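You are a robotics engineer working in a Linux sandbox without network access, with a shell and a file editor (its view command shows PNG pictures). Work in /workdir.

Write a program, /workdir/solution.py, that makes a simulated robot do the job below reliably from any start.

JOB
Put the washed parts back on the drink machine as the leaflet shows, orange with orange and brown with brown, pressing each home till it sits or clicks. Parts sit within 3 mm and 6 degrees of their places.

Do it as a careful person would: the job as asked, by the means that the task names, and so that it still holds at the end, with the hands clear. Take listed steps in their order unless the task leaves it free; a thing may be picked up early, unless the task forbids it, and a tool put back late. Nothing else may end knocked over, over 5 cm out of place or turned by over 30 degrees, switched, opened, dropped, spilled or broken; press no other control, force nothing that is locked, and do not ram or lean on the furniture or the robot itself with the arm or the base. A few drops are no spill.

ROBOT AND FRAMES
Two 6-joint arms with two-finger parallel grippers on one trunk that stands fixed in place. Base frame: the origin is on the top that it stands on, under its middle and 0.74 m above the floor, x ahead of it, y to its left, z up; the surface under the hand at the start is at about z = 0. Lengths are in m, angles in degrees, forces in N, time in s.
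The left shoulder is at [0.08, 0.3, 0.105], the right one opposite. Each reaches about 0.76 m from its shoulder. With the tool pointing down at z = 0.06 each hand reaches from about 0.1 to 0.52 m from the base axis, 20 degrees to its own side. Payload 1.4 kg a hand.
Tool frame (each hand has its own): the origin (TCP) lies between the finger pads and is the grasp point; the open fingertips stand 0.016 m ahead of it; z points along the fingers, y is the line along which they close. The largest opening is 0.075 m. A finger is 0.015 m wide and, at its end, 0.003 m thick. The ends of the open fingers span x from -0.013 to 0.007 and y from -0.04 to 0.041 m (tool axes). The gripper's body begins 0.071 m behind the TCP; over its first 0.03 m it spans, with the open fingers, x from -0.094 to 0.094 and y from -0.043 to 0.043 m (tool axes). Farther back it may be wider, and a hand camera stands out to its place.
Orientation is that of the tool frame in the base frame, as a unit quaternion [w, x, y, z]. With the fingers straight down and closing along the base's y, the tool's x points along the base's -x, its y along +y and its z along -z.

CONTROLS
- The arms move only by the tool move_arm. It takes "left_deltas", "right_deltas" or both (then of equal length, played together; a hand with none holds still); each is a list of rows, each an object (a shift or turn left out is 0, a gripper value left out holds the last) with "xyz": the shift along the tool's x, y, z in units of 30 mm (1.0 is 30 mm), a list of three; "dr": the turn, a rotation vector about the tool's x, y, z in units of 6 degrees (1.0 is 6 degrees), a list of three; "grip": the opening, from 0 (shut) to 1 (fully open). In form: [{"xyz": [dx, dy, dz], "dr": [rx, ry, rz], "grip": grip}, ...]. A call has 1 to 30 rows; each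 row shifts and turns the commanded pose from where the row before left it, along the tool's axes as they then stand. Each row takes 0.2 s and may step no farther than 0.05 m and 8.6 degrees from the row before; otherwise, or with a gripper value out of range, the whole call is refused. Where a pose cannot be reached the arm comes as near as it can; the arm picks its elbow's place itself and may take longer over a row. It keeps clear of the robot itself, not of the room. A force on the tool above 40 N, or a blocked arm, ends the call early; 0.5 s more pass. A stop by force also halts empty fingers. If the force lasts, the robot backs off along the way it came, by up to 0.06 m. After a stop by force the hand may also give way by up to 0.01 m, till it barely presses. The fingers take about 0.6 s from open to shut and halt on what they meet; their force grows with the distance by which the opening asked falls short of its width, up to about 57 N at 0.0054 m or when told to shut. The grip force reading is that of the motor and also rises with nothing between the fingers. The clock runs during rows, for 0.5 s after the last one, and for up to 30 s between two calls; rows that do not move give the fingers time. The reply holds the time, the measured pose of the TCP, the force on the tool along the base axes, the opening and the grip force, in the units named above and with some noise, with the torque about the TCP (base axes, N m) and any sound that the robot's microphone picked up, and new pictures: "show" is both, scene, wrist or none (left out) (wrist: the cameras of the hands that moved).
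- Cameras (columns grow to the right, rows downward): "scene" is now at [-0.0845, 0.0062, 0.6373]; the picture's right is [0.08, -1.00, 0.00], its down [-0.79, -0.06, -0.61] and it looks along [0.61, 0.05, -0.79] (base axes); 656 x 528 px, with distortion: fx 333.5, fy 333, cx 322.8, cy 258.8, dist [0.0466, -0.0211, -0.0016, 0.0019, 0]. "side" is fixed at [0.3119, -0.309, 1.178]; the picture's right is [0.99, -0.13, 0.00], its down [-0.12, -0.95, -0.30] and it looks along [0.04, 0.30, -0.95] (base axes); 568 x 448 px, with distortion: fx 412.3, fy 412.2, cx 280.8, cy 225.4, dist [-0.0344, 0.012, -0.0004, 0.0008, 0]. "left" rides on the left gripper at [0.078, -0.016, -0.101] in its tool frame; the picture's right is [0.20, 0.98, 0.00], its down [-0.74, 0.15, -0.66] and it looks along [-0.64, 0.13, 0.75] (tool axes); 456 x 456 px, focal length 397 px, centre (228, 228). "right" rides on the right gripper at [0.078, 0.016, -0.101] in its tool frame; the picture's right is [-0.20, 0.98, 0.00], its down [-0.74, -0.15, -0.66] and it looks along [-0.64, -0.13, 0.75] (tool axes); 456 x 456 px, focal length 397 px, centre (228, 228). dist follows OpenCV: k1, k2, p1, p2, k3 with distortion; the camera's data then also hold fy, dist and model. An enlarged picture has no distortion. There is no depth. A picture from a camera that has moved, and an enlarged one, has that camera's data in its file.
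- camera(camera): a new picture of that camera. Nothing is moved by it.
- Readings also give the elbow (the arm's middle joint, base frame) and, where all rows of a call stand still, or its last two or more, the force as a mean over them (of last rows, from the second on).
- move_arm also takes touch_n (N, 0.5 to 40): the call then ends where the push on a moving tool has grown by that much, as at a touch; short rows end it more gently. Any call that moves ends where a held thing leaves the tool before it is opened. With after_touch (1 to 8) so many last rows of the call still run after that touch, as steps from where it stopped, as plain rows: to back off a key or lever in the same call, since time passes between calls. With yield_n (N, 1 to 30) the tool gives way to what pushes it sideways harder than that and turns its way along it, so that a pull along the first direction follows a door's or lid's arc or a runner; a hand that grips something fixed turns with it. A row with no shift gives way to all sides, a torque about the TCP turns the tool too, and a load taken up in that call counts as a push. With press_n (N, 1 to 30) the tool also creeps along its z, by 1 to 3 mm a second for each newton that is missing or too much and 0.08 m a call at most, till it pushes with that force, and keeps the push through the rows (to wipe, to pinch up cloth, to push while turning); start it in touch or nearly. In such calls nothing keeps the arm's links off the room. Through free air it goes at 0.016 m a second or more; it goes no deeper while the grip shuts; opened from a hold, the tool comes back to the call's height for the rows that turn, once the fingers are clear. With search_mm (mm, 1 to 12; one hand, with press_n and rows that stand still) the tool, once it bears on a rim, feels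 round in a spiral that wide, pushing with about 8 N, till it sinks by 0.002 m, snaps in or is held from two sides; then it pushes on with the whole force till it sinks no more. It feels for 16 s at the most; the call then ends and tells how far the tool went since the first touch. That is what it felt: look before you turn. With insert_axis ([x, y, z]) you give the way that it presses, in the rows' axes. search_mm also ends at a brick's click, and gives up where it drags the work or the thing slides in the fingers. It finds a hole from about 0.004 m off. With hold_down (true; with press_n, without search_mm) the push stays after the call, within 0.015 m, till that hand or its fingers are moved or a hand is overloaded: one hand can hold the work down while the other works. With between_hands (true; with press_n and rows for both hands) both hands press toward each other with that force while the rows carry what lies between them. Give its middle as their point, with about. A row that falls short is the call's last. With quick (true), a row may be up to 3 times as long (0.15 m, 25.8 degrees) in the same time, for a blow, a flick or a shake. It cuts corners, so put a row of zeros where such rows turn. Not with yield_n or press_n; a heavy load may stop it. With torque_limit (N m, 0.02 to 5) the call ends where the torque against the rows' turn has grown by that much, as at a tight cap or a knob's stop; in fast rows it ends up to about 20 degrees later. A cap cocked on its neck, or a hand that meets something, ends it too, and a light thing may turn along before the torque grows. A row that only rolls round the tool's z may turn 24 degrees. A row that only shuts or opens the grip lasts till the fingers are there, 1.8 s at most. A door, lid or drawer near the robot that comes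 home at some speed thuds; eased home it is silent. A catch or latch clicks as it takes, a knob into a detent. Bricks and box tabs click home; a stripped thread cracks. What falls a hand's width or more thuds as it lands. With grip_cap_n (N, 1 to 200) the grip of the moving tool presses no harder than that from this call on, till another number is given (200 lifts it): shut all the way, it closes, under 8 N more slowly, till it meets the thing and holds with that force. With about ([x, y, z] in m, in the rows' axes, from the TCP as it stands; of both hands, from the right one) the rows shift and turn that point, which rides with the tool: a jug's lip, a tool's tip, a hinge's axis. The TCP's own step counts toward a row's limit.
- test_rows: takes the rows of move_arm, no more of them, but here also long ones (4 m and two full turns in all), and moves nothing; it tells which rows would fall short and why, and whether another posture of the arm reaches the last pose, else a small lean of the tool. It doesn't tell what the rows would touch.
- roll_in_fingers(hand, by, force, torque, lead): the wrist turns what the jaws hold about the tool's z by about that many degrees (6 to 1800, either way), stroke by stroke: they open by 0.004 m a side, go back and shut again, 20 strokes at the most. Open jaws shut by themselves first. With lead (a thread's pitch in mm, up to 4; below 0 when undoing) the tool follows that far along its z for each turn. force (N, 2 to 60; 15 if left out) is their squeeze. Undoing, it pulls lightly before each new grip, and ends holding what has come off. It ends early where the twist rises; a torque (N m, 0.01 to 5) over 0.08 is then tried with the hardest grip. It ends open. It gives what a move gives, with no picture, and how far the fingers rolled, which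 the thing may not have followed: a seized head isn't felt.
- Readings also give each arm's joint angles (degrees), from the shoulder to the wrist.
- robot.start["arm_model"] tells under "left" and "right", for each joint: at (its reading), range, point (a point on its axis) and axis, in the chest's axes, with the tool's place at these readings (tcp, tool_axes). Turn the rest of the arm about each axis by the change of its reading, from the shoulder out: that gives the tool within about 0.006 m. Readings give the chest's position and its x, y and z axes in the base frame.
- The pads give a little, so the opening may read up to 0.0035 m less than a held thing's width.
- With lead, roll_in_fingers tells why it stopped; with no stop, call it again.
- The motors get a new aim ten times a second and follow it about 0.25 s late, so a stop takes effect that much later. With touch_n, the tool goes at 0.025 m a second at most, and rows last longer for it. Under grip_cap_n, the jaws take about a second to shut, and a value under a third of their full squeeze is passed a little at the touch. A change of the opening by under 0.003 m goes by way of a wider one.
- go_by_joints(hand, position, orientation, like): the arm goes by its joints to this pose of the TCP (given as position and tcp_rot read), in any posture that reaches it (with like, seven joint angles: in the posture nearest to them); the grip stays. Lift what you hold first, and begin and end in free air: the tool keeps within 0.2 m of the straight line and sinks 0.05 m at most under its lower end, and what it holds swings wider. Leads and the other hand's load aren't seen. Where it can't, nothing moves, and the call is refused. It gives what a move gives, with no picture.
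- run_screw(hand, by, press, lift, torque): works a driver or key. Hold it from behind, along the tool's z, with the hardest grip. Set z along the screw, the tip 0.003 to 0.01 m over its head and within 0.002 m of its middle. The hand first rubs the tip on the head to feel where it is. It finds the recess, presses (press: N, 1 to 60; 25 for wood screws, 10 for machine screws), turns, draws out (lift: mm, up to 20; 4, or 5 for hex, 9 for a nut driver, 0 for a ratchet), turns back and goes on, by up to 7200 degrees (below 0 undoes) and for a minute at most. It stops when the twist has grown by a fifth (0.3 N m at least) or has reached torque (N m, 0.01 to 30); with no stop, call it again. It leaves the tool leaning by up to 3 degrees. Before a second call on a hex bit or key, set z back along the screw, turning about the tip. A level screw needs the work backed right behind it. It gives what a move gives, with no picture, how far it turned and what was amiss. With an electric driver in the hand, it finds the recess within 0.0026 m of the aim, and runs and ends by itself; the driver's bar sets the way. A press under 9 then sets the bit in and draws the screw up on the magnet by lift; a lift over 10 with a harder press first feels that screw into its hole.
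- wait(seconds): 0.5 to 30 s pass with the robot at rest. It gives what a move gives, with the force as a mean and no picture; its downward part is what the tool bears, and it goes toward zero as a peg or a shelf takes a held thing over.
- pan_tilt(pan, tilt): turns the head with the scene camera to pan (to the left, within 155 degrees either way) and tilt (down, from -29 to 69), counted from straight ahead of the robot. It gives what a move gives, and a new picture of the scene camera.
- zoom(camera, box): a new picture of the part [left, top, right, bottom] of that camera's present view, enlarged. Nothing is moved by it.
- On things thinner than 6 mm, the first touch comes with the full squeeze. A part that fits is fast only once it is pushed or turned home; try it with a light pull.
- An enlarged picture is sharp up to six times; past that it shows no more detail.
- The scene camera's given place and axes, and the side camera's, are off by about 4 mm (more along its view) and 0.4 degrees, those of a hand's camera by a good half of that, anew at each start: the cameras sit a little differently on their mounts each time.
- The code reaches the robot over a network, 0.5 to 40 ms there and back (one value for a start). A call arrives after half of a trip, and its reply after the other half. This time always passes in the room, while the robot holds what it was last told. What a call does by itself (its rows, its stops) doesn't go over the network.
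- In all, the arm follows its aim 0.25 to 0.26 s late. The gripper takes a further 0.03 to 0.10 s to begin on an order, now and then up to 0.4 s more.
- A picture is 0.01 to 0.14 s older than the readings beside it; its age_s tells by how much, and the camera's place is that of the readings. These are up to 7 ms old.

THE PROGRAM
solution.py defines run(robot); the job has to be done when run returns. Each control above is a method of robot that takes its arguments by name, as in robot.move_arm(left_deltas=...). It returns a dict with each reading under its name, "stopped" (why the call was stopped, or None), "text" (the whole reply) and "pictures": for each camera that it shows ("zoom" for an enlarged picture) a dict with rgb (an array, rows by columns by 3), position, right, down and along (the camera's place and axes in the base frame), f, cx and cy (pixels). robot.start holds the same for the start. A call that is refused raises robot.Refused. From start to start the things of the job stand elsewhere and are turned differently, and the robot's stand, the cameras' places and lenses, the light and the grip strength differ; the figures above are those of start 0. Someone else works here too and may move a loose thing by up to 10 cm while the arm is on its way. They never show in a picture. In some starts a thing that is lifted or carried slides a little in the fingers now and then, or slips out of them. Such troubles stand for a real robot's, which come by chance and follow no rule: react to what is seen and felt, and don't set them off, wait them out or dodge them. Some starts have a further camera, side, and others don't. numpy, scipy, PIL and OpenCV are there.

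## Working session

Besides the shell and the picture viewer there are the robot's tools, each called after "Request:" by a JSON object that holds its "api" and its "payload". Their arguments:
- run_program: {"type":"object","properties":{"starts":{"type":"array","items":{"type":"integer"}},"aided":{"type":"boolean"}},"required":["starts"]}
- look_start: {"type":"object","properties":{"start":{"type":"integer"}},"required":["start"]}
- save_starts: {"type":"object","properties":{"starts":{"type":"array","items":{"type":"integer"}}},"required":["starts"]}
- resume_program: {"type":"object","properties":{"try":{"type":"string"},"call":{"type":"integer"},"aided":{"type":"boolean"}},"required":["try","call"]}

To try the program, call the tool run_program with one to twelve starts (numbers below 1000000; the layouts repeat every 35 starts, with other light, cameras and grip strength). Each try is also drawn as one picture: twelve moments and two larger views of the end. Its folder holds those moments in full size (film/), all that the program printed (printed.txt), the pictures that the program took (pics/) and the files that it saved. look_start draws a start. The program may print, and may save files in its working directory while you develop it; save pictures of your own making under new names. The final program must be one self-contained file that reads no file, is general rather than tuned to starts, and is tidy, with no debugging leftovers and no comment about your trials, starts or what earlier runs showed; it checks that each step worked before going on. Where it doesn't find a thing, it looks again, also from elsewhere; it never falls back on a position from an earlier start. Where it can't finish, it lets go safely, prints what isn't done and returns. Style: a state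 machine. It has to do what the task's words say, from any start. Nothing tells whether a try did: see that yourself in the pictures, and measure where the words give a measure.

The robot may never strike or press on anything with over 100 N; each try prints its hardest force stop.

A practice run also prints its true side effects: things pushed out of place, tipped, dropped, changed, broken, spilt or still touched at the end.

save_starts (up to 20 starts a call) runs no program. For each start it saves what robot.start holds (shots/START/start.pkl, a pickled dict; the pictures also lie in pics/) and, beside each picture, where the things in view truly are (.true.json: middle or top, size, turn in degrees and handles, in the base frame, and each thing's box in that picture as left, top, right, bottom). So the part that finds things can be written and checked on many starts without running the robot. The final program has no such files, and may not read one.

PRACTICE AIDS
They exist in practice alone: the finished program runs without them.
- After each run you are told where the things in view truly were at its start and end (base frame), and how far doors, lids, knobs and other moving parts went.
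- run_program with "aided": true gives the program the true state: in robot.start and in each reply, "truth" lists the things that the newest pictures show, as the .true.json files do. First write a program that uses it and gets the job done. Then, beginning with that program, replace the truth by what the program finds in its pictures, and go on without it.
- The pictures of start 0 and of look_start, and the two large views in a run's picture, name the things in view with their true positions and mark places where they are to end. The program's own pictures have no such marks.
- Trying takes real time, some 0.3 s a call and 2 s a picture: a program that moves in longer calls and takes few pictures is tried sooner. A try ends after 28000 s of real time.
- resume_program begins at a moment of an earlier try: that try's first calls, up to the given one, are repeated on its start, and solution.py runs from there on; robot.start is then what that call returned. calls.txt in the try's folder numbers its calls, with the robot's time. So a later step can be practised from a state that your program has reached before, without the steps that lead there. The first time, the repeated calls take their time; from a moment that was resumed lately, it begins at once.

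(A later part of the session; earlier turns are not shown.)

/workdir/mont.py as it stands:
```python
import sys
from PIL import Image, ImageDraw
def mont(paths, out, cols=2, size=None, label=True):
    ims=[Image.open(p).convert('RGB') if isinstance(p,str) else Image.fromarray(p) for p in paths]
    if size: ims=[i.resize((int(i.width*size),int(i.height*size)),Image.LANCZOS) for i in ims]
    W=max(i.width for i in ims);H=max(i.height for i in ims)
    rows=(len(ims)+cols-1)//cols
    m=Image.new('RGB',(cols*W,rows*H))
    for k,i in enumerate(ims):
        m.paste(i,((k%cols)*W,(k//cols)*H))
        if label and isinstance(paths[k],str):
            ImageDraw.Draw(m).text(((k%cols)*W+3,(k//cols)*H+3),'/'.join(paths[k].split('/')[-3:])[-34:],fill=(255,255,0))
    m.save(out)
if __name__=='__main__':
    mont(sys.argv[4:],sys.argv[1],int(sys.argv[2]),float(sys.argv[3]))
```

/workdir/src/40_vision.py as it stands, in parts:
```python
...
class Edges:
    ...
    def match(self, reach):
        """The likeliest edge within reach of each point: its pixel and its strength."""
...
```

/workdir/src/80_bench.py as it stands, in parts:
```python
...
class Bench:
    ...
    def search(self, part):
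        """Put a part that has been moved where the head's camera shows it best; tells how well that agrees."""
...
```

```bash
cd /workdir && ./lr 023_start4 18 34 all; ./lr 023_start4 345 362 all
```

```text
18 look r 0.66 hand [-1 -2.4 -0.9 -0.5 -0.5 0.4]
18 == plan pan
18 == pick pan grasp left 3.4 [-46 -55 22 116 116 -21] False
19  l 21 F [-2.0, 0.9, 1.6] w 16.4/0
20 look l 0.61 hand [-1.5 0.4 -0.5 0.2 0 -0.2] subj 0.63 [0.5 -1.6 0 0 0 -0.3]
21  l 7 F [-9.9, 0.4, -1.5] w 16.4/0
22  l 2 F [-2.9, -0.1, 0.7] w 2.4/60
23 look l 0.64 hand [-0.1 -0.3 0 0.1 0 0 ] subj 0.61 [0.1 -0.1 0.1 0 0 0.1]
24  l 6 F [-0.6, 0.3, -2.9] w 2.4/60
25 look l 0.69 hand [0.4 -1 0.5 0.3 0 0 ] subj 0.66 [0.2 0.1 0.1 0 0 0 ]
25 == carry pan
26  r 18 F [-2.2, 2.5, -1.8] w 0.0/46
27 look r 0.59 hand [1.5 -0.4 -1.8 0.3 -0.5 -0.6]
27 route 7
28  l 30 F [-1.1, -1.0, 3.0] w 0.0/42 heard: thud
29  l 5 F [0.9, -1.4, -3.7] w 0.0/44 stopped in row 3 (left hand): the held thing left the tool; the commanded pose is now the measured o
29 TROUBLE Trouble('stopped in row 3 (left hand): the held thing left the tool; the commanded pose is now the measured one') ['carry', 'go', 'tr
29 == recover pan
30  l 2 F [0.0, -0.9, -3.2] w 16.2/0
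31  l 0 {'hand': 'left', 'position': [0.1017999302863151, -0.011199373172990877, 0.06270002407669653], 'orientation': [0.11020928299481739, 0.71
32  l 6 F [0.5, -5.1, 0.1] w 16.2/0
32 == search pan
33  l 27 F [0.9, 0.1, 1.1] w 16.2/0
34  r 27 F [0.8, -0.2, -1.2] w 0.0/46
347 look r+ 0.71 hand [-1 -0.5 0 0 -0.1 0.2] subj 0.71 [-0.3 0 -0.4 0 0.6 -0.1] AT [-0.3 0 -0.4 0 0.6 -0.1]
347 == check right canister
347 inspect 0.71 0.71 False AT [-0.3 0 -0.4 0 0.6 -0.1]
347 == plan left auger
347 == pick left auger grasp left 2.7 [-26 3 11 -5 149 -20] False
348  l 14 F [0.1, 0.1, 0.9] w 28.8/0
349 look l 0.74 hand [0.3 0.5 0.3 -0.1 0 0.2] subj 0.73 [-0.5 -0.1 0 0 0 -0.1]
350  l 6 F [-0.8, -0.5, 1.7] w 28.8/0
351  l 2 F [-2.1, -0.6, 0.0] w 13.8/60
352 look l 0.72 hand [0.1 0.4 0 0 0 0.2] subj 0.55 [0.2 -0.4 0.1 0.2 -0.1 -0.4]
353  l 6 F [-0.8, 0.7, -1.4] w 0.0/45
354 in hand 0.13 True [-1.3 1.5 5.7 0.1 -10.5 2.6]
354 look l 0.75 hand [0 0.9 0 -0.1 0 -0.1] subj 0.43 [-1.3 1.4 5.8 0.1 -10.5 2.7] AT [30.5 136.9 -133.5 0.2 -10.6 2.1]
354 == carry left auger
355  r 18 F [-1.4, -3.1, -3.4] w 0.0/46 stopped in row 1 (left hand): the held thing left the tool; the commanded pose is now the measu
355 TROUBLE Trouble('stopped in row 1 (left hand): the held thing left the tool; the commanded pose is now the measured one') ['carry', 'post_w
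355 == recover left auger
356  l 2 F [-0.3, 0.3, 0.0] w 28.9/0
357  l 6 F [-1.4, 0.1, -3.0] w 28.9/0
357 == search left auger
358  l 16 F [-1.0, 0.0, -1.8] w 28.9/0
359  r 0 {'hand': 'right', 'position': [0.36319986865637843, -0.01640015681559638, 0.2847999133558048], 'orientation': [0.43879761166597014, 0.
360  r 25 F [-0.5, 0.6, -0.6] w 0.0/46
361 search left auger 0.52 [-114.9 -86.3 0.1 0 0 -5.1]
361 == plan left auger
361 TROUBLE Trouble('no grip reaches it') ['plan', 'grasp']
361 == recover left auger
362  l 2 F [-0.9, -0.8, -1.6] w 28.9/0
```

```bash
cd /workdir && ./lr 023_start2 515 615 | grep -vE "^[0-9]+ route" | cut -c1-170
```

```text
518 look r+ 0.75 hand [-0.8 -0.5 -0.2 0 0 0.1] subj 0.74 [-0.3 0 -0.3 0.1 0.6 0.1] AT [-0.3 0 -0.3 0.1 0.6 0.1]
518 == check right canister
518 inspect 0.74 0.75 False AT [-0.3 0 -0.3 0.1 0.6 0.1]
518 == plan left auger
518 == pick left auger grasp left 2.7 [-26 3 11 -5 149 -20] False
520 look l 0.74 hand [0.7 0.7 0.1 -0.1 0 0.2] subj 0.57 [-0.6 -0.2 0 0 0 -0.3]
523 look l 0.68 hand [-0.4 0.3 -0.4 0 -0.1 -0.1] subj 0.68 [0.3 -0.5 0.2 0.3 -0.1 -0.6]
525 look l 0.75 hand [0.3 0.5 0.2 -0.1 0 0 ] subj 0.74 [0 0 0.1 0 -0.1 0.4] AT [33.7 142.3 -142.6 0.4 0.4 1.2]
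525 == carry left auger
527 look r 0.61 hand [0.8 0.4 -0.8 -0.1 0 0 ]
531 look l+ 0.7 hand [0.7 0 0 -0.1 0 0.1] subj 0.75 [0.6 0.2 -0.4 0.1 0.1 -0.2] AT [-153.8 1.1 -3.8 1 0.5 -0.8]
531 == align left auger
537 look l+ 0.71 hand [-0.5 0.3 0.1 0 -0.1 -0.2] subj 0.71 [0.2 -0.3 -0.1 0 -0.1 -0.2] AT [-139.2 0.9 -0.1 -0.1 0 0 ]
537 == enter left auger
538 felt: short by 0.9
541 look l+ 0.71 hand [0.5 -0.2 -0.1 0 0 0.2] subj 0.73 [-0.1 -0.4 0.2 -0.1 -0.3 -0.4] AT [-132.5 -0.4 0.8 -0.1 -0.3 -0.4]
541 == press left auger
546 look l+ 0.69 hand [-0.3 0.4 0.1 -0.1 0 -0.1] subj 0.78 [-0.2 0.6 1 0 -0.7 0.7] AT [-69.3 -1.1 3.1 -0.3 -1.2 1 ]
546 == release left auger
551 look l+ 0.69 hand [0.1 0.1 -0.2 0 0 0 ] subj 0.36 [0.2 -0.4 0.1 0 0.1 -0.2] AT [-69.1 -1.4 3.2 -0.3 -1.1 0.8]
551 == shove left auger
555 look l+ 0.69 hand [0.1 0.6 -1 0.1 0 -0.2] subj 0.18 [-0.1 -0.1 0 0 0 -0.1] AT [-69.1 -1.5 3.2 -0.3 -1.1 0.7]
559  l 23 F [0.1, -0.5, -0.9] w 0.0/39 heard: pop
565 look l+ 0.67 hand [0.1 -0.9 0.4 0.1 0 0.1] subj 0.27 [0.4 0.3 -0.9 0 -0.6 0.1] AT [0.4 0.3 -0.9 0 -0.6 0.1]
565 == check left auger
565 inspect 0.27 0.26 False AT [0.4 0.3 -0.9 0 -0.6 0.1]
565 == plan right auger
565 == pick right auger grasp right 2.8 [-26 -3 11 5 149 20] False
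567 look r 0.74 hand [-1.9 -1.5 -0.2 0.3 -0.2 0.2] subj 0.67 [-0.2 -0.5 0 0 0 -0.8]
570 look r 0.71 hand [0.1 0.7 0 -0.1 0.1 -0.1] subj 0.51 [-0.1 0.3 0 -0.1 -0.1 0.1]
572 look r 0.73 hand [0.5 0 0.2 0 0.1 0 ] subj 0.74 [0 0 0.1 -0.1 -0.6 0.3]
572 == carry right auger
574 look l 0.65 hand [0.1 0.6 -0.5 -0.2 -0.1 -0.2]
578 look r+ 0.64 hand [-0.4 -1.9 0.9 0.4 0.1 0.2] subj 0.72 [0 -0.7 -0.5 -0.2 0.6 -0.2] AT [-151.6 -4.6 -4.6 -1.2 1.2 -0.4]
578 == align right auger
585 look r+ 0.66 hand [-0.6 -0.5 0 0 -0.1 0.1] subj 0.70 [0.1 0.3 -0.1 0.1 0.1 0.3] AT [-138.2 1.3 1 0.2 -0.1 0.2]
589 look r+ 0.66 hand [0.4 0 -0.1 0 0 -0.1] subj 0.70 [-0.1 -0.4 -0.3 -0.1 0.4 -0.3] AT [-141 -0.9 0 0 0.6 -0.2]
593 look r+ 0.66 hand [-0.5 -0.2 0.1 0 0 0.1] subj 0.67 [-0.2 -0.2 -0.1 0 0.2 -0.2] AT [-141 -0.9 -0.1 -0.2 -0.2 -0.2]
593 == enter right auger
594 felt: short by -0.9
597 look r+ 0.67 hand [0.5 0.4 -0.4 -0.1 0 -0.2] subj 0.69 [0.3 -0.2 0.2 0 -0.2 -0.2] AT [-130.4 -1.5 -0.6 0 0.1 -0.4]
597 == press right auger
602 look r+ 0.67 hand [-0.2 0.1 0 0 0 0.1] subj 0.80 [0 0 0.2 0 0.6 0.1] AT [-60.6 -0.8 2.7 0.5 -0.7 -1.4]
602 == release right auger
607 look r+ 0.66 hand [-0.7 -0.7 0.1 0.1 -0.1 0.1] subj 0.35 [-0.2 0.1 -0.3 0 -0.1 0.2] AT [-60.7 -0.7 2.3 0.5 -0.8 -1.2]
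607 == shove right auger
611 look r+ 0.64 hand [0.4 -0.8 -0.3 0 0.1 0.1] subj 0.14 [0 -0.1 0.1 0 -0.1 0 ] AT [-60.8 -0.8 2.4 0.5 -0.9 -1.2]
613  r 22 F [-0.9, -0.1, 0.1] w 0.0/0 heard: pop stops so far: 1, the hardest at 40 N stopped in row 21 (right hand): the force on the
613 TROUBLE Trouble('stopped in row 21 (right hand): the force on the tool passed its limit at 40 N (the readings are from after the stop); th
613 == recover right auger
614  r 2 F [-2.0, -1.8, -1.2] w 29.2/0 heard: snap stops so far: 1, the hardest at 40 N
615  r 0 {'hand': 'right', 'position': [0.2917998886914457, -0.025700083474414055, 0.2226000346976121], 'orientation': [0.42744825938488795, -
```

```bash
cd /workdir/runs/023_start2 && ls p5[2-6]* | tr '\n' ' '; python3 /workdir/mont.py /tmp/m.png 3 1.0 p540zoom.png p545zoom.png p550zoom.png p546zoom.png p551zoom.png p565zoom.png
```

```text
p520left.png p523left.png p525left.png p527right.png p529left.png p530zoom.png p531zoom.png p535left.png p536zoom.png p537zoom.png p539left.png p540zoom.png p541zoom.png p544left.png p545zoom.png p546zoom.png p549left.png p550zoom.png p551zoom.png p553left.png p554zoom.png p555zoom.png p563left.png p564zoom.png p565zoom.png p567right.png 
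```

View /tmp/m.png

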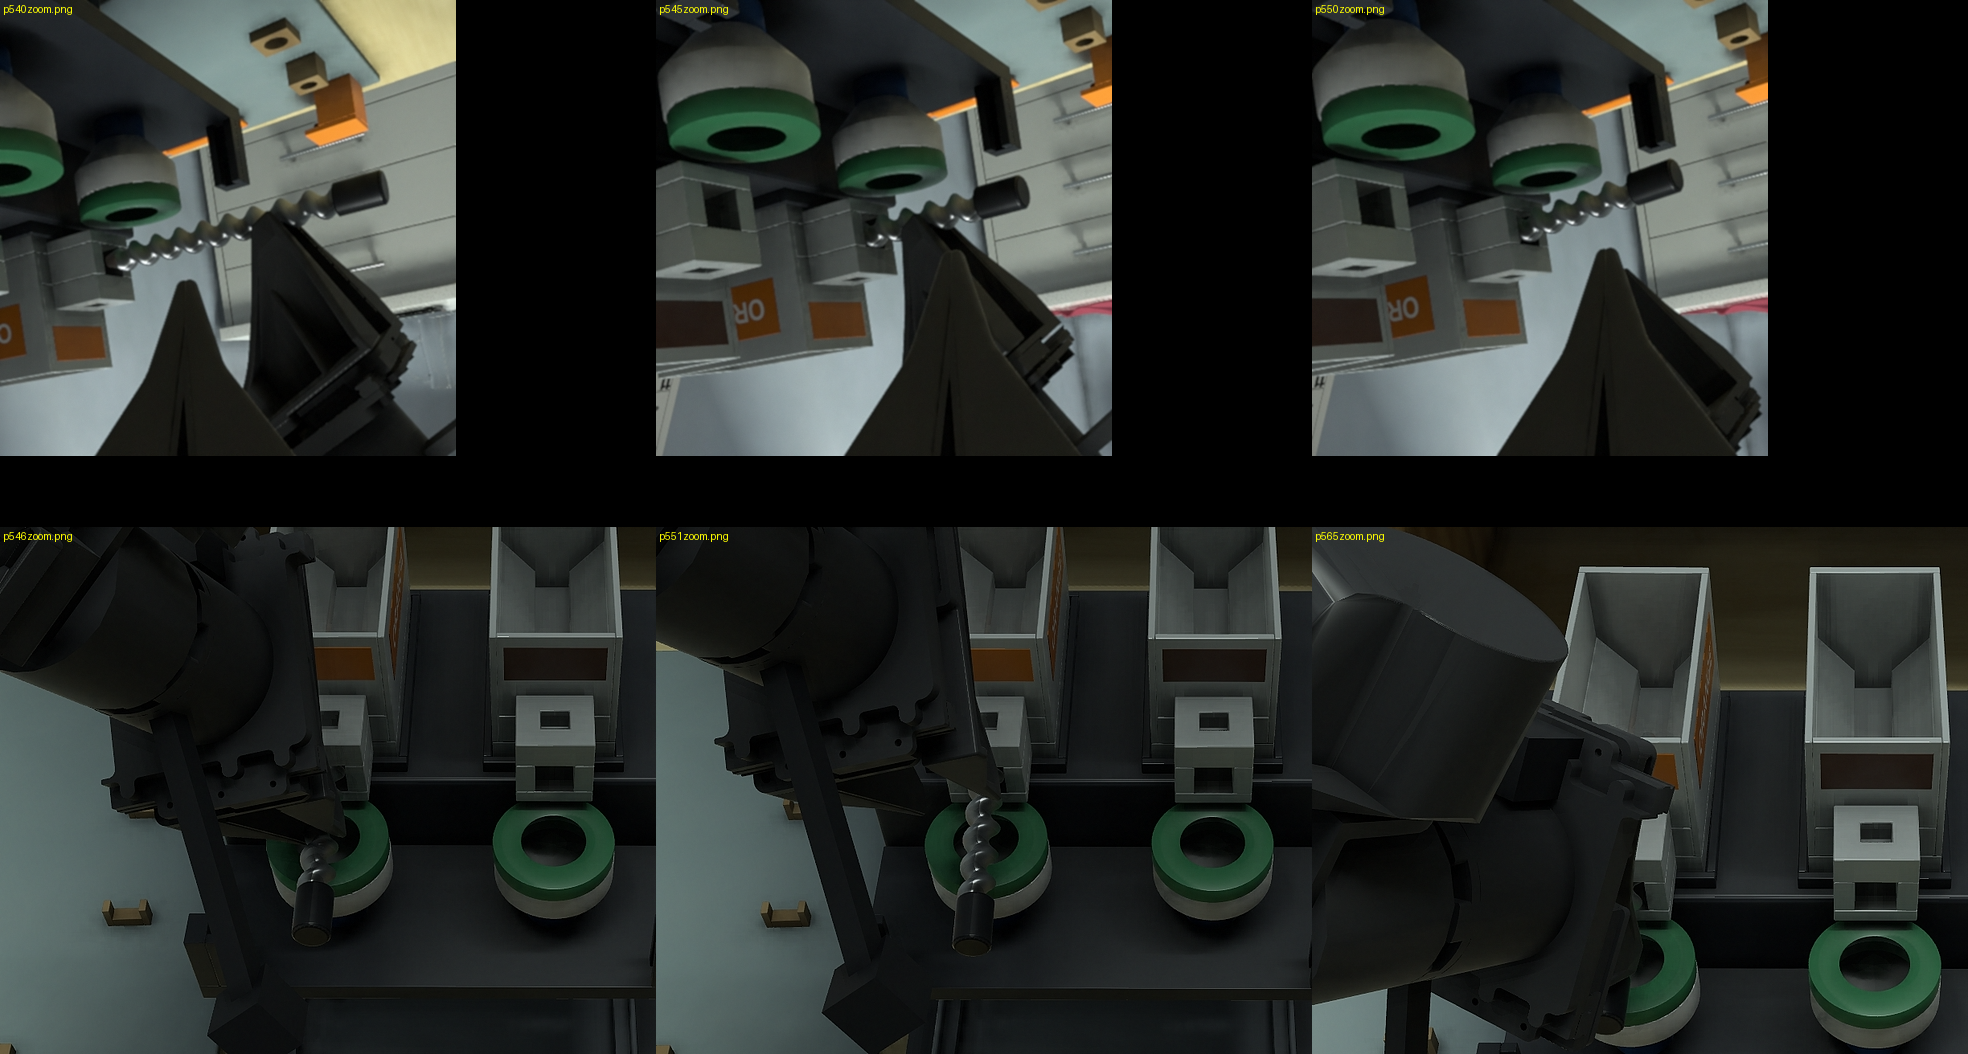

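```bash
cd /workdir && ./lr 023_start3 18 60 | cut -c1-170; ./lr 023_start1 18 75 | cut -c1-170;  cd runs/023_start3; ls v0[2-5]*| tr '\n' ' '
```

```text
18 look r 0.65 hand [-0.4 -0.8 -0.7 -0.2 -0.3 0.1]
18 == plan pan
18 == pick pan grasp left 3.5 [-46 -55 22 116 116 -21] False
20 look l 0.62 hand [1.2 0 -0.3 -0.1 -0.4 -0.2] subj 0.65 [0.5 -1.7 0 0 0 -0.4]
23 look l 0.62 hand [0.1 -0.3 0.5 0.1 0 0 ] subj 0.59 [-0.3 -0.1 0 0 0 0.1]
25 look l 0.6 hand [-0.3 -0.5 0.1 0.1 0 0 ] subj 0.65 [0.2 0 -0.1 0.1 0.1 0 ]
25 == carry pan
27 look r 0.58 hand [3.8 -1.8 -2.9 0.8 0 -0.5]
27 route 8
32 in hand 0.50 False [0 0 0 0 0 0]
32 look l+ 0.64 hand [1.7 -2.3 2.8 0 0.5 -0.3] subj 0.46 [-0.7 0.6 1.9 1.1 0.5 0.2] AT [-126.8 3.7 1.5 2 0.9 0.6]
32 == align pan
37 look l+ 0.67 hand [0.1 0.4 0.2 -0.1 0 -0.1] subj 0.50 [0 -0.2 0.1 0.1 -0.1 0 ] AT [-109.7 -0.3 2.9 0.1 0 0.1]
37 == enter pan
38 felt: short by 3.3
41 look l+ 0.66 hand [0 -1.2 0.2 0.1 0 0.1] subj 0.45 [-0.2 0 0.2 0.1 0 0.3] AT [-105.6 0.9 2.5 0 0.6 0.7]
41 == align pan
48 look l+ 0.68 hand [0.1 0.7 0 -0.1 0 -0.1] subj 0.46 [0.3 -0.4 -0.5 -0.1 -0.1 -0.1] AT [-109.5 -0.6 2.8 -0.4 -0.1 0 ]
48 == enter pan
49 felt: short by 4.3
52 look l+ 0.67 hand [-0.1 -0.8 0.1 0.1 0 0.1] subj 0.47 [-0.3 0.2 0.5 0.3 0 0.1] AT [-106.2 -0.6 2.8 0 1.1 0.5]
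52 == align pan
59 look l+ 0.67 hand [0 0.5 0 -0.1 0 -0.1] subj 0.47 [0.3 0 -0.4 -0.3 0 -0.3] AT [-109.1 0.2 3.2 -0.3 -0.1 -0.1]
59 == enter pan
60 felt: short by 4.7
18 look r 0.67 hand [0.2 -7.1 1.2 0.2 -0.4 0.3]
18 == plan pan
18 == pick pan grasp left 4.7 [-46 -55 22 116 116 -21] False
20 look l 0.59 hand [1.8 0 -0.9 0.2 0.5 -0.2] subj 0.58 [0.4 -1.7 0 0 0 -0.3]
23 look l 0.53 hand [1.5 0.6 -1.3 -0.1 -0.2 -0.2] subj 0.33 [-0.6 0.5 -0.2 0 0.3 0.8]
25 in hand 0.48 True [-1.1 -4.9 -4.3 -0.9 -0.2 -0.1]
25 look l 0.55 hand [-1.2 -0.1 -1.5 0.1 -0.5 0 ] subj 0.72 [-1.5 -5.1 -5 -1.6 0 0.1]
25 == carry pan
27 look r 0.62 hand [3 -2 -2.3 0.5 0.2 -0.4]
27 route 5
32 in hand 0.47 False [0 0 0 0 0 0]
32 look l+ 0.63 hand [2.9 -0.5 -0.2 -0.4 0.1 0.2] subj 0.46 [-0.3 -1.1 0.5 1 0.7 0 ] AT [-123.3 2.8 2.5 1.2 0.4 -0.2]
32 == align pan
38 look l+ 0.66 hand [0.6 0.3 -0.1 0 0 0 ] subj 0.48 [0.1 -1.2 -0.4 0.2 0 0 ] AT [-109.8 -0.5 2.5 -0.1 0.1 0.2]
38 == enter pan
39 felt: short by 2.0
42 look l+ 0.67 hand [-0.1 -0.4 -0.3 0.1 -0.1 0.1] subj 0.47 [0 -0.4 -0.2 0 -0.1 0.1] AT [-103.3 -1.1 3.3 -0.3 0.4 0.3]
42 == press pan
47 look l+ 0.63 hand [0.4 0.1 0.8 0 0.3 0 ] subj 0.39 [-1.1 3 0.6 0.9 -0.3 1.6] AT [-86 -3.8 3.2 -0.7 7.5 8.7]
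52 look l+ 0.61 hand [0.8 -2.3 -1.3 0.1 0.2 -0.2] subj 0.30 [0.2 7.4 0.8 -0.1 0.5 0.8] AT [-82.6 1.5 3.6 -1.9 7.9 9 ]
52 TROUBLE Trouble('it does not go all the way in') ['press']
52 == recover pan
53 look l 0.63 hand [0.4 0.2 0.3 0 0.2 -0.1] subj 0.49 [-0.1 -0.4 -2.1 -1.5 1.1 0.4] AT [-83 1.4 1.4 -3.3 9 9.6]
53 == carry pan
55 look r 0.51 hand [0.5 -0.6 -0.1 0 0 -0.1]
59 in hand 0.39 False [0 0 0 0 0 0]
59 look l+ 0.64 hand [0 -1.5 -0.2 0.2 -0.1 -0.2] subj 0.35 [0.5 -3.8 0.1 -0.1 -0.6 -1.3] AT [-126.2 -2.2 -0.5 0.4 -0.2 -0.6]
59 == align pan
64 look l+ 0.68 hand [-0.2 0.3 -0.5 -0.1 -0.1 -0.1] subj 0.35 [0.4 -0.7 -0.5 -0.2 -0.5 -0.7] AT [-110 -0.5 2.6 -0.3 -0.5 -0.6]
64 == enter pan
65 felt: short by 0.7
68 look l+ 0.66 hand [-0.4 0.3 -0.1 -0.1 -0.1 -0.1] subj 0.35 [0.5 -4 0.2 1.9 0.2 -0.8] AT [-100.9 -3.7 3.6 1.3 0.2 -0.6]
68 == press pan
73 look l+ 0.61 hand [1.2 -0.4 -1 -0.2 0.1 -0.1] subj 0.37 [-0.2 4.7 1.5 -0.8 -0.3 0.3] AT [-37.5 5 5.4 -1.3 -2.2 0.3]
73 == release pan
v020.jpg v023.jpg v025.jpg v027.jpg v032.jpg v037.jpg v041.jpg v048.jpg v052.jpg v059.jpg 
```

```bash
cd /workdir/runs/023_start3 && python3 /workdir/mont.py /tmp/m.png 1 0.95 v025.jpg v041.jpg
```

```text
(no output)
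```

View /tmp/m.png

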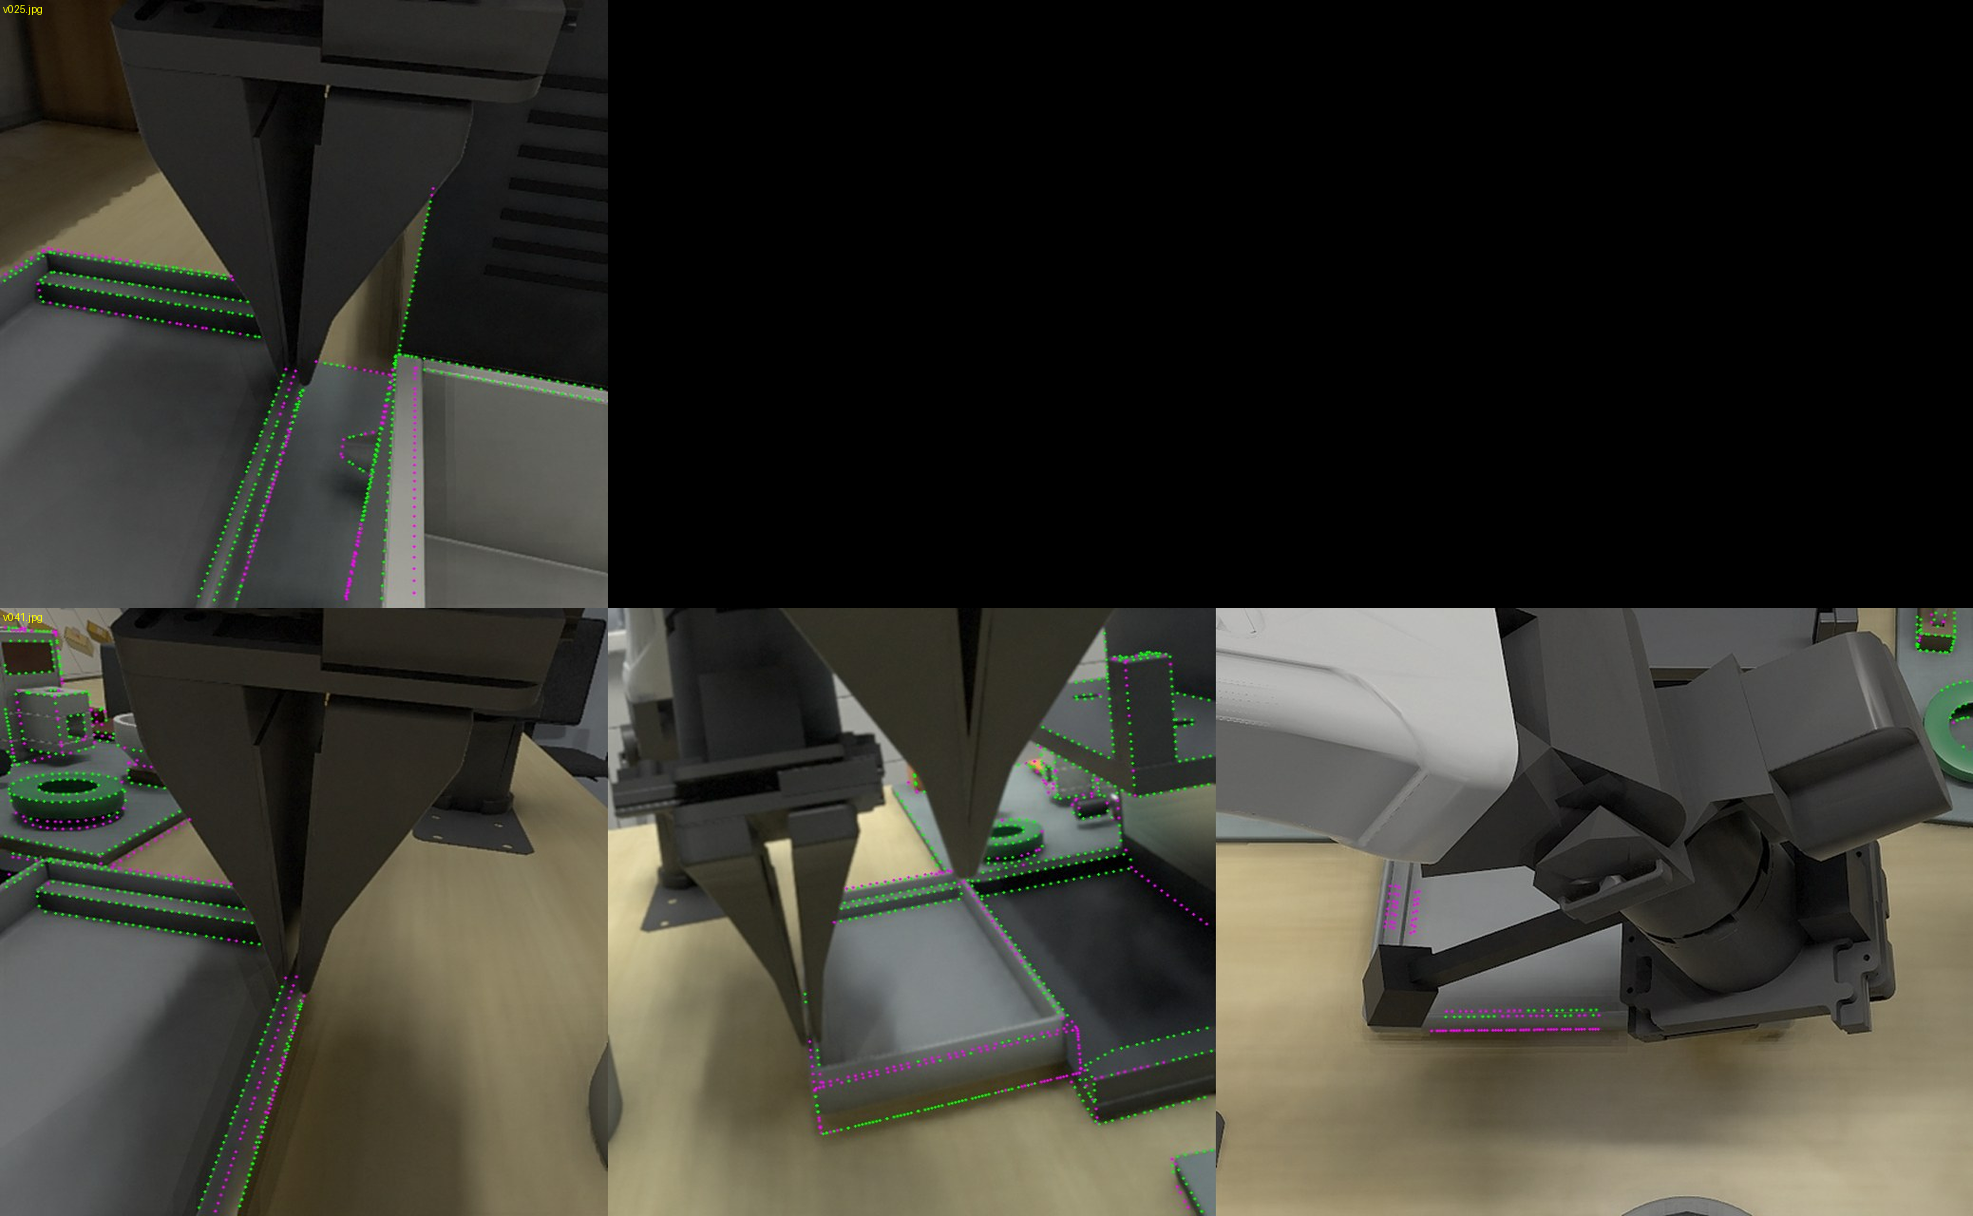

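```bash
cd /workdir && f() { ./lr $1 $2 $3 | grep -vE "route|  [lr] [0-9]+ F [^h]*$|^[0-9]+  [lr] [0-9]+ F .*/[0-9]+ stops" | sed -e 's/hand \[[^]]*\] //' -e 's/stops so far.*//' | cut -c1-120; }; echo 2; f 023_start2 1078 1300; echo 4; ./lg 023_start4 | grep -n "== plan" | tail -5
```

```text
2
1078 SKIPPED ['left lid']
1078 == plan right lid
1078 == pick right lid grasp right 5.5 [-7 0 26 0 135 0] False
1080 look r 0.79 subj 0.68 [1.6 -0.8 0 0 0 0.1]
1083 look r 0.71 subj 0.49 [0 -0.7 0 -0.1 0 0 ]
1085 look r 0.92 subj 0.73 [0.1 0.5 0.2 0.1 -0.2 -0.1]
1085 == carry right lid
1087 look l 0.39 hand [0 0 0 0 0 0]
1091 look r+ 0.37 subj 0.58 [-0.3 0 -0.1 -0.3 -0.1 0.2] AT [-1.4 1.9 22.1 0.5 -0.2 0.3]
1091 == align right lid
1098 look r+ 0.36 subj 0.52 [-0.2 0 0 0.3 0 0.1] AT [-1.1 0.6 6.4 0.3 0.1 -0.1]
1098 == enter right lid
1100 felt: short by 4.4
1103 look r+ 0.38 subj 0.45 [0.3 0 0 0 0 0.1] AT [2.9 0.1 3.3 0.4 -1 0.3]
1103 == align right lid
1107 look r+ 0.37 subj 0.54 [-1.3 0.1 0 -0.1 0.3 -0.4] AT [-1.9 0.4 8.3 0 0.5 -0.3]
1112 look r+ 0.37 subj 0.49 [0.4 0 -0.1 -0.2 0 0 ] AT [0 0.1 6.9 -0.2 0.2 0.2]
1112 == enter right lid
1114 felt: short by 7.8
1117 look r+ 0.4 subj 0.48 [0.7 -0.1 0.1 0.1 -0.4 0.4] AT [4.1 2.1 6.9 1.6 -2.2 -0.2]
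1117 == align right lid
1121 look r+ 0.4 subj 0.59 [-0.7 0.2 0.1 0.1 0.3 -0.3] AT [2.3 0 9.6 0.4 0 -0.6]
1127 look r+ 0.39 subj 0.62 [0.2 0 0 -0.1 -0.1 0.1] AT [0.2 0.2 7.4 -0.3 -0.1 0.1]
1127 == enter right lid
1129  r 24 F [-1.4, -4.0, -5.5] w 12.9/52 heard: snap 
1129 felt: short by 7.4
1132 look r+ 0.4 subj 0.61 [-0.1 0 0.3 0.2 -0.2 -0.2] AT [0.2 2.7 6.7 2.4 -1 -0.2]
1132 == align right lid
1139 look r+ 0.4 subj 0.56 [0.1 0 -0.1 0 0 0.1] AT [1.4 0.3 10 0.2 -0.1 0.2]
1143 look r+ 0.41 subj 0.68 [0.1 0 0 0 0 0.1] AT [-1.5 -0.1 8.1 0 0.3 0.1]
1147 look r+ 0.4 subj 0.65 [-0.4 0 0 0.1 0 0 ] AT [-0.6 0.2 6.6 -0.2 0 0 ]
1147 == enter right lid
1149 felt: short by 3.7
1152 look r+ 0.41 subj 0.70 [0.5 -0.1 0 0.1 -0.1 0.1] AT [1.6 -0.1 2.5 1 -0.5 0.3]
1152 == press right lid
1154 == release right lid
1159 look r+ 0.38 subj 0.24 [-0.6 -1 0.9 -0.3 0 -0.1] AT [-0.6 -1 0.9 -0.3 0 -0.1]
1159 == check right lid
1159 inspect 0.24 0.65 True AT [-3 -5.1 5.4 -0.5 0 0.3]
1159 == plan panel
1159 == pick panel grasp left 4.2 [-92 0 55 0 130 0] False
1162 look l 0.65 subj 0.53 [-0.4 0.4 0 0 0 0.1]
1165 look l 0.66 subj 0.59 [0.1 -0.4 0 0.3 0 -0.2]
1167 look l 0.69 subj 0.67 [0.6 0.2 0.9 0.1 -0.5 0.4]
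1167 == carry panel
1171 look r 0.51 hand [0.2 0.1 0.1 -0.1 0 0 ]
1175 look l+ 0.59 subj 0.80 [-1.5 -0.6 0.2 -0.2 0.9 -0.2] AT [-3.3 3.6 46.7 -0.3 1.6 0.6]
1175 == align panel
1181 look l+ 0.59 subj 0.79 [-0.5 -0.1 0.3 -0.1 0.1 0.1] AT [0.3 -0.3 37.6 -0.1 0.2 0 ]
1181 == enter panel
1182 felt: short by -0.1
1185 look l+ 0.59 subj 0.82 [0 -0.1 -0.1 0.1 -0.1 -0.2] AT [-0.6 0.9 28.3 -0.1 0.1 0.1]
1185 == press panel
1190 look l+ 0.59 subj 0.75 [-0.5 0.7 0.3 1 0.2 0 ] AT [-1 0.6 0.5 0.6 0.3 0.2]
1190 == release panel
1195 look l+ 0.61 subj 0.82 [-0.7 1 0.1 1.5 0.1 0.1] AT [-0.7 1 0.1 1.5 0.1 0.1]
1195 == check panel
1195 inspect 0.82 0.82 False AT [-0.7 1 0.1 1.5 0.1 0.1]
1195 == plan 
1195 == finish 
1197 END
4
295:[461 1034s] == plan right chute
320:[508 1149s] == plan left lid
341:[554 1236s] == plan right lid
374:[619 1378s] == plan panel
396:[670 1501s] == plan 
```

```bash
cd /workdir && cat > dev/stat.py <<'E'
"""per part: time, aligns, enters, wiggles, troubles, sounds"""
import sys,re,glob
for run in sys.argv[1:]:
  for d in sorted(glob.glob('/workdir/runs/%s*/log.txt'%run)):
    out=[];cur=None;t=0
    for l in open(d):
        m=re.search(r' t ([0-9.]+) F',l)
        if m: t=float(m[1])
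        m=re.match(r'\[(\d+) \d+s\] == (\w+) ((?:left |right )?\w*)',l)
        if m and m[3]:
            if not cur or cur['p']!=m[3]: cur=dict(p=m[3],t0=t,s='',n=m[1]);out.append(cur)
            cur['s']+={'survey':'','plan':'','pick':'P','set_down':'D','carry':'c','align':'a','enter':'e','press':'p','release':'r','shove':'S','check':'','search':'?','recover':'!','put_back':'B'}.get(m[2],m[2][0].upper())
        if not cur: continue
        cur['t']=t
        if re.search(r'\. [lr] 24 ',l) and cur['s'][-1:]=='e': cur['s']+='~'
        m=re.search(r'heard: ([a-z, ]+)',l)
        if m: cur['s']+=''.join({'snap':'*','pop':'<pop>','thud':'<thud>'}.get(x.split()[0],'<%s>'%x) for x in m[1].split(', '))
        if 'inspect' in l and 'True' in l: cur['s']+='[astray]'
        if 'in hand' in l and 'True' in l: cur['s']+='[slid]'
    print(d.split('/')[-2],'%ds'%t,' | '.join('%s@%s %s'%(c['p'].replace('left ','L').replace('right ','R')[:4],c['n'],re.sub(r'(.{46}).{3,}(.{14})$',r'\1..\2',c['s'].replace('Pcaep','='))) for c in out))
E
python3 dev/stat.py 023
```

```text
023_start1 561s pan@0 P[slid]caep!caeprS[astray] | gril@91 PDPcae~ae~ae~ae~ae~!cae~!ae~![slid]caeBB
023_start2 1878s pan@0 =rS | gril@75 P?PDPcae~ae~ae~ae~ae~!ae~!cae~!cae~B | Lnoz@267 Pcae~p*r | Rnoz@297 =*r | Lfun@325 =r | Rfun@361 =r | Ltra@392 =r | Rtra@426 =r | Lcan@459 =*r | Rcan@488 =*r | Laug@518 =rS<pop> | Raug@565 =rS<pop>!*?!?!?B | Lchu@629 Pca*ea<pop>e<pop>a*e<pop>a*e<pop>*a*e<pop>a*e~..pop>!a*e~!ae~B | Rchu@855 PDPcaeaep*<pop>r | Llid@916 Pcae~ae~ae~ae~ae~!ae~!ae~!ae~B | Rlid@1078 Pcae~ae~ae~*ae~pr[astray] | pane@1159 =r
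023_start3 1159s pan@0 Pcaeaeaeaeae!ae!ae!aeB | Lnoz@126 =*r | Rnoz@170 =*r | Lfun@199 =r | Rfun@233 =r | Ltra@266 =r | Rtra@299 =r | Lcan@331 =*r | Rcan@360 Pc<pop>ae~p*r | Laug@391 P!?P?P!?P!?P?B | Raug@420 =rS<pop>[astray] | Lchu@473 P<thud>?P?P?P?P?!?!?!?B | Rchu@502 PDP?Pcaeaep*r | Llid@574 P?P?P?P?P?!?!?!?B | Rlid@602 Pcae~ae~ae~ae~ae~!ae~!ae~!ae~B | pane@705 Pcae~pr<thud>
023_start4 1088s pan@0 Pc<thud>!?P?P?P?P?!?!?B | Lnoz@59 Pcae~aep*r | Rnoz@99 =*r | Lfun@128 =r | Rfun@160 =r | Ltra@191 =r | Rtra@231 P?=r | Lcan@268 =*r | Rcan@303 =*r | Laug@347 P[slid]c!?!?!?B | Raug@371 =rS<pop>[astray] | Lchu@418 Pcae~aep*<pop>r | Rchu@461 Pcaeaep*r | Llid@508 Pca*e~pr | Rlid@554 Pcae~ae~ae~p**r | pane@619 =r
```

```bash
cd /workdir && cat > lq <<'E'
#!/bin/bash
# lq RUN from to: terse log range
W=190 ./lr $1 $2 $3 | grep -vE "route|^[0-9]+  [lr] [0-9]+ F .*/[0-9]+ (stops.*)?$" | sed -e 's/hand \[[^]]*\] //' -e 's/ stops so far: [0-9]*, the hardest at [0-9]* N//' -e 's/ look//' | cut -c1-${C:-120} | awk '/==/{printf "\n%s %s %s %s |",$1,$3,($3=="plan"||$3=="pick"?$4" "$5:""),($3=="pick"?substr($0,index($0,"grasp")):"");next}{$1="";printf "%s;",$0}'; echo
E
chmod +x lq; ./lq 023_start4 508 619; ./lq 023_start3 602 670
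```

```text
 r+ 0.67 subj 0.67 [-0.1 -0.3 0.5 -0.1 -0.7 0 ] AT [-0.1 -0.3 0.5 -0.1 -0.7 0 ];
508 check   | inspect 0.67 0.67 False AT [-0.1 -0.3 0.5 -0.1 -0.7 0 ];
508 plan left lid  |
508 pick left lid grasp left 2.7 [-7 0 29 0 140 0] False | l 0.78 subj 0.48 [0.6 0.8 0 0 0 -0.2]; l 0.76 subj 0.53 [0.1 1.1 0.1 0 0 0 ]; l 0.93 subj 0.72 [0.1 -0.8 0.1 0.1 -0.3 0 ];
515 carry   | r 0.6 hand [0.2 -0.7 -0.4 0 -0.1 0.2]; l+ 0.6 subj 0.62 [-0.9 0 0.3 0.4 0 0.3] AT [-5.2 -4.7 16 1.1 0.7 -0.6];
521 align   | l 8 F [3.8, -3.3, 6.1] w 12.6/60 heard: snap; l+ 0.6 subj 0.63 [-0.4 0.1 -0.1 0.2 0.4 0.4] AT [-0.5 1.7 5.1 0.5 0.8 0.5]; l+ 0.6 subj 0.60 [0 0.1 0.1 -0.1 -0.1 0.1] AT [-0.1 -1.8 8.2 -0.4 -0.1 -0.3]; l+ 0.6 subj 0.61 [-0.1 -0.1 -0.1 -0.2 0.1 -0.1] AT [-0.4 -0.5 7.4 -0.2 0.1 -0.2];
542 enter   | felt: short by 2.5; l+ 0.63 subj 0.65 [-0.1 0 0.1 0 -0.1 0 ] AT [0.9 0.3 1.5 -0.4 -0.8 0.2];
547 press   |
549 release   | l+ 0.61 subj 0.59 [0.9 0.6 0.3 0.1 0.1 -0.1] AT [0.9 0.6 0.3 0.1 0.1 -0.1];
554 check   | inspect 0.59 0.59 False AT [0.9 0.6 0.3 0.1 0.1 -0.1];
554 plan right lid  |
554 pick right lid grasp right 4.9 [-21 0 26 0 135 0] False | r 0.61 subj 0.51 [0.5 -0.8 0 0 0 0.2]; r 0.62 subj 0.55 [-0.2 -0.5 0.1 -0.3 0 0.2]; r 0.57 subj 0.61 [0.1 0.7 0.2 0.2 -0.2 -0.2];
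561 carry   | l 0.65 hand [-0.4 -0.1 1 0.2 0.1 -0.1]; r+ 0.61 subj 0.68 [-1.2 -0.2 0.4 0.1 0.1 -0.2] AT [-2.4 1.2 23.9 0.3 0.2 0.9];
567 align   | r+ 0.63 subj 0.59 [-1.1 0 0.1 0 0.3 -0.3] AT [1.2 -1.3 8.5 0.2 0.2 -0.4]; r+ 0.62 subj 0.59 [0.9 0 -0.3 -0.4 -0.1 0.1] AT [0.5 1.7 6.2 -0.4 0.2 0.6]; r+ 0.63 subj 0.60 [0.1 0.1 -0.3 0.4 0.1 -0.5] AT [0.3 -0.6 7.4 -0.2 0.3 -0.9];
584 enter   | felt: short by 6.0; r+ 0.64 subj 0.66 [0.7 -0.1 -0.1 -0.3 -0.1 -0.3] AT [1.9 3.4 5 1.2 -0.9 0.5];
589 align   | r+ 0.63 subj 0.63 [-0.5 0 0.1 0.4 0.1 0.2] AT [0.2 -0.3 9.5 0.3 0 0.1];
594 enter   | felt: short by 6.1; r+ 0.62 subj 0.68 [0.8 0.1 -0.3 -0.4 0.1 0.1] AT [0 -0.2 5.1 -0.1 -1.2 0 ];
599 align   | in hand 0.50 False [0 0 0 0 0 0]; r+ 0.64 subj 0.49 [-0.3 0 0.6 0.4 -0.4 0.1] AT [0.8 -1.3 8.5 0.4 0 -0.1]; r+ 0.63 subj 0.60 [-0.1 -0.2 -0.5 -0.3 0.5 -0.3] AT [0 0.2 6 -0.4 0.4 -0.2];
607 enter   | felt: short by 3.6; r+ 0.63 subj 0.63 [0.1 -0.5 -0.4 0.2 0.3 0.1] AT [0.7 -0.5 2.3 1 -0.1 0.2];
612 press   | r 13 F [1.1, -1.1, -4.6] w 12.6/60 heard: snap, snap;
614 release   | r+ 0.68 subj 0.71 [1.2 0.1 -0.2 -0.1 0.6 0 ] AT [1.2 0.1 -0.2 -0.1 0.6 0 ];
619 check   | inspect 0.71 0.71 False AT [1.2 0.1 -0.2 -0.1 0.6 0 ];
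619 plan panel   |
619 pick panel grasp grasp left 4.0 [-92 0 55 0 130 0] False |

602 search   | TROUBLE Trouble('it was not found') ['search'];
602 put_back   | SKIPPED ['left lid'];
602 plan right lid  |
602 pick right lid grasp right 4.3 [-7 0 26 0 135 0] False | r 0.61 subj 0.66 [0.9 -0.6 0 0 0 0.2]; r 0.6 subj 0.46 [0 -1.7 0.1 -0.5 0 0.3]; r 0.56 subj 0.60 [0.3 0.5 0.4 0.5 -0.2 -0.2];
609 carry   | l 0.41 hand [-0.2 0.4 1.5 0.2 0 -0.2]; r+ 0.39 subj 0.52 [-0.2 0 -0.1 -0.3 0.2 -0.4] AT [-0.9 -3.1 18.8 -0.2 0.6 -0.4];
615 align   | r+ 0.38 subj 0.57 [1.2 0.1 -0.1 -0.2 -0.5 0 ] AT [1.4 0 6.3 0 -0.4 0 ]; r+ 0.36 subj 0.53 [-0.2 0.1 0.1 0.1 0 0.1] AT [0.1 0.1 8.5 0.2 0 -0.1];
626 enter   | felt: short by 5.5; r+ 0.39 subj 0.59 [-0.2 0 0 0.1 -0.1 0.1] AT [1 -0.7 4.5 0.8 -1.2 0 ];
631 align   | r+ 0.36 subj 0.52 [-0.1 0 -0.1 0 0 0 ] AT [-0.1 0.3 7.9 -0.2 -0.2 0 ];
635 enter   | felt: short by 5.0; r+ 0.39 subj 0.57 [-0.4 0.1 0.1 0.3 0 0 ] AT [-0.6 -0.6 4.1 1.8 -0.1 0.3];
640 align   | r+ 0.37 subj 0.51 [0.4 0 -0.1 -0.2 -0.1 0 ] AT [0 0.2 7.3 0.2 0.1 0 ];
644 enter   | felt: short by 5.5; r+ 0.39 subj 0.50 [-0.4 0 0 0.5 0.1 0 ] AT [-0.2 -2.2 4.5 0.5 -0.8 -0.2];
649 align   | r+ 0.37 subj 0.50 [0.6 0 -0.1 -0.5 -0.2 0 ] AT [0.8 -0.3 6.7 -1 -0.1 0 ];
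653 enter   | felt: short by 8.3; r+ 0.38 subj 0.58 [0.3 -0.1 0.1 0 -0.2 0 ] AT [2.9 3.3 7.4 2.6 -1.2 -0.2];
658 align   | r+ 0.35 subj 0.54 [-0.2 0.1 -0.1 0.1 0.1 0 ] AT [-0.7 -0.3 7.8 0.1 0.3 0 ];
662 enter   | felt: short by 9.0; r+ 0.36 subj 0.54 [0 -0.1 0 -0.1 -0.1 0.1] AT [1.4 -1.5 8 0.5 -1.7 -0.1]; TROUBLE Trouble('it does not go in') ['enter'];
667 recover   | r 0.41 subj 0.73 [0 0 0.1 0.3 0 0 ] AT [1.7 -0.9 9.2 1 -1.8 0 ];
668 align   |
```

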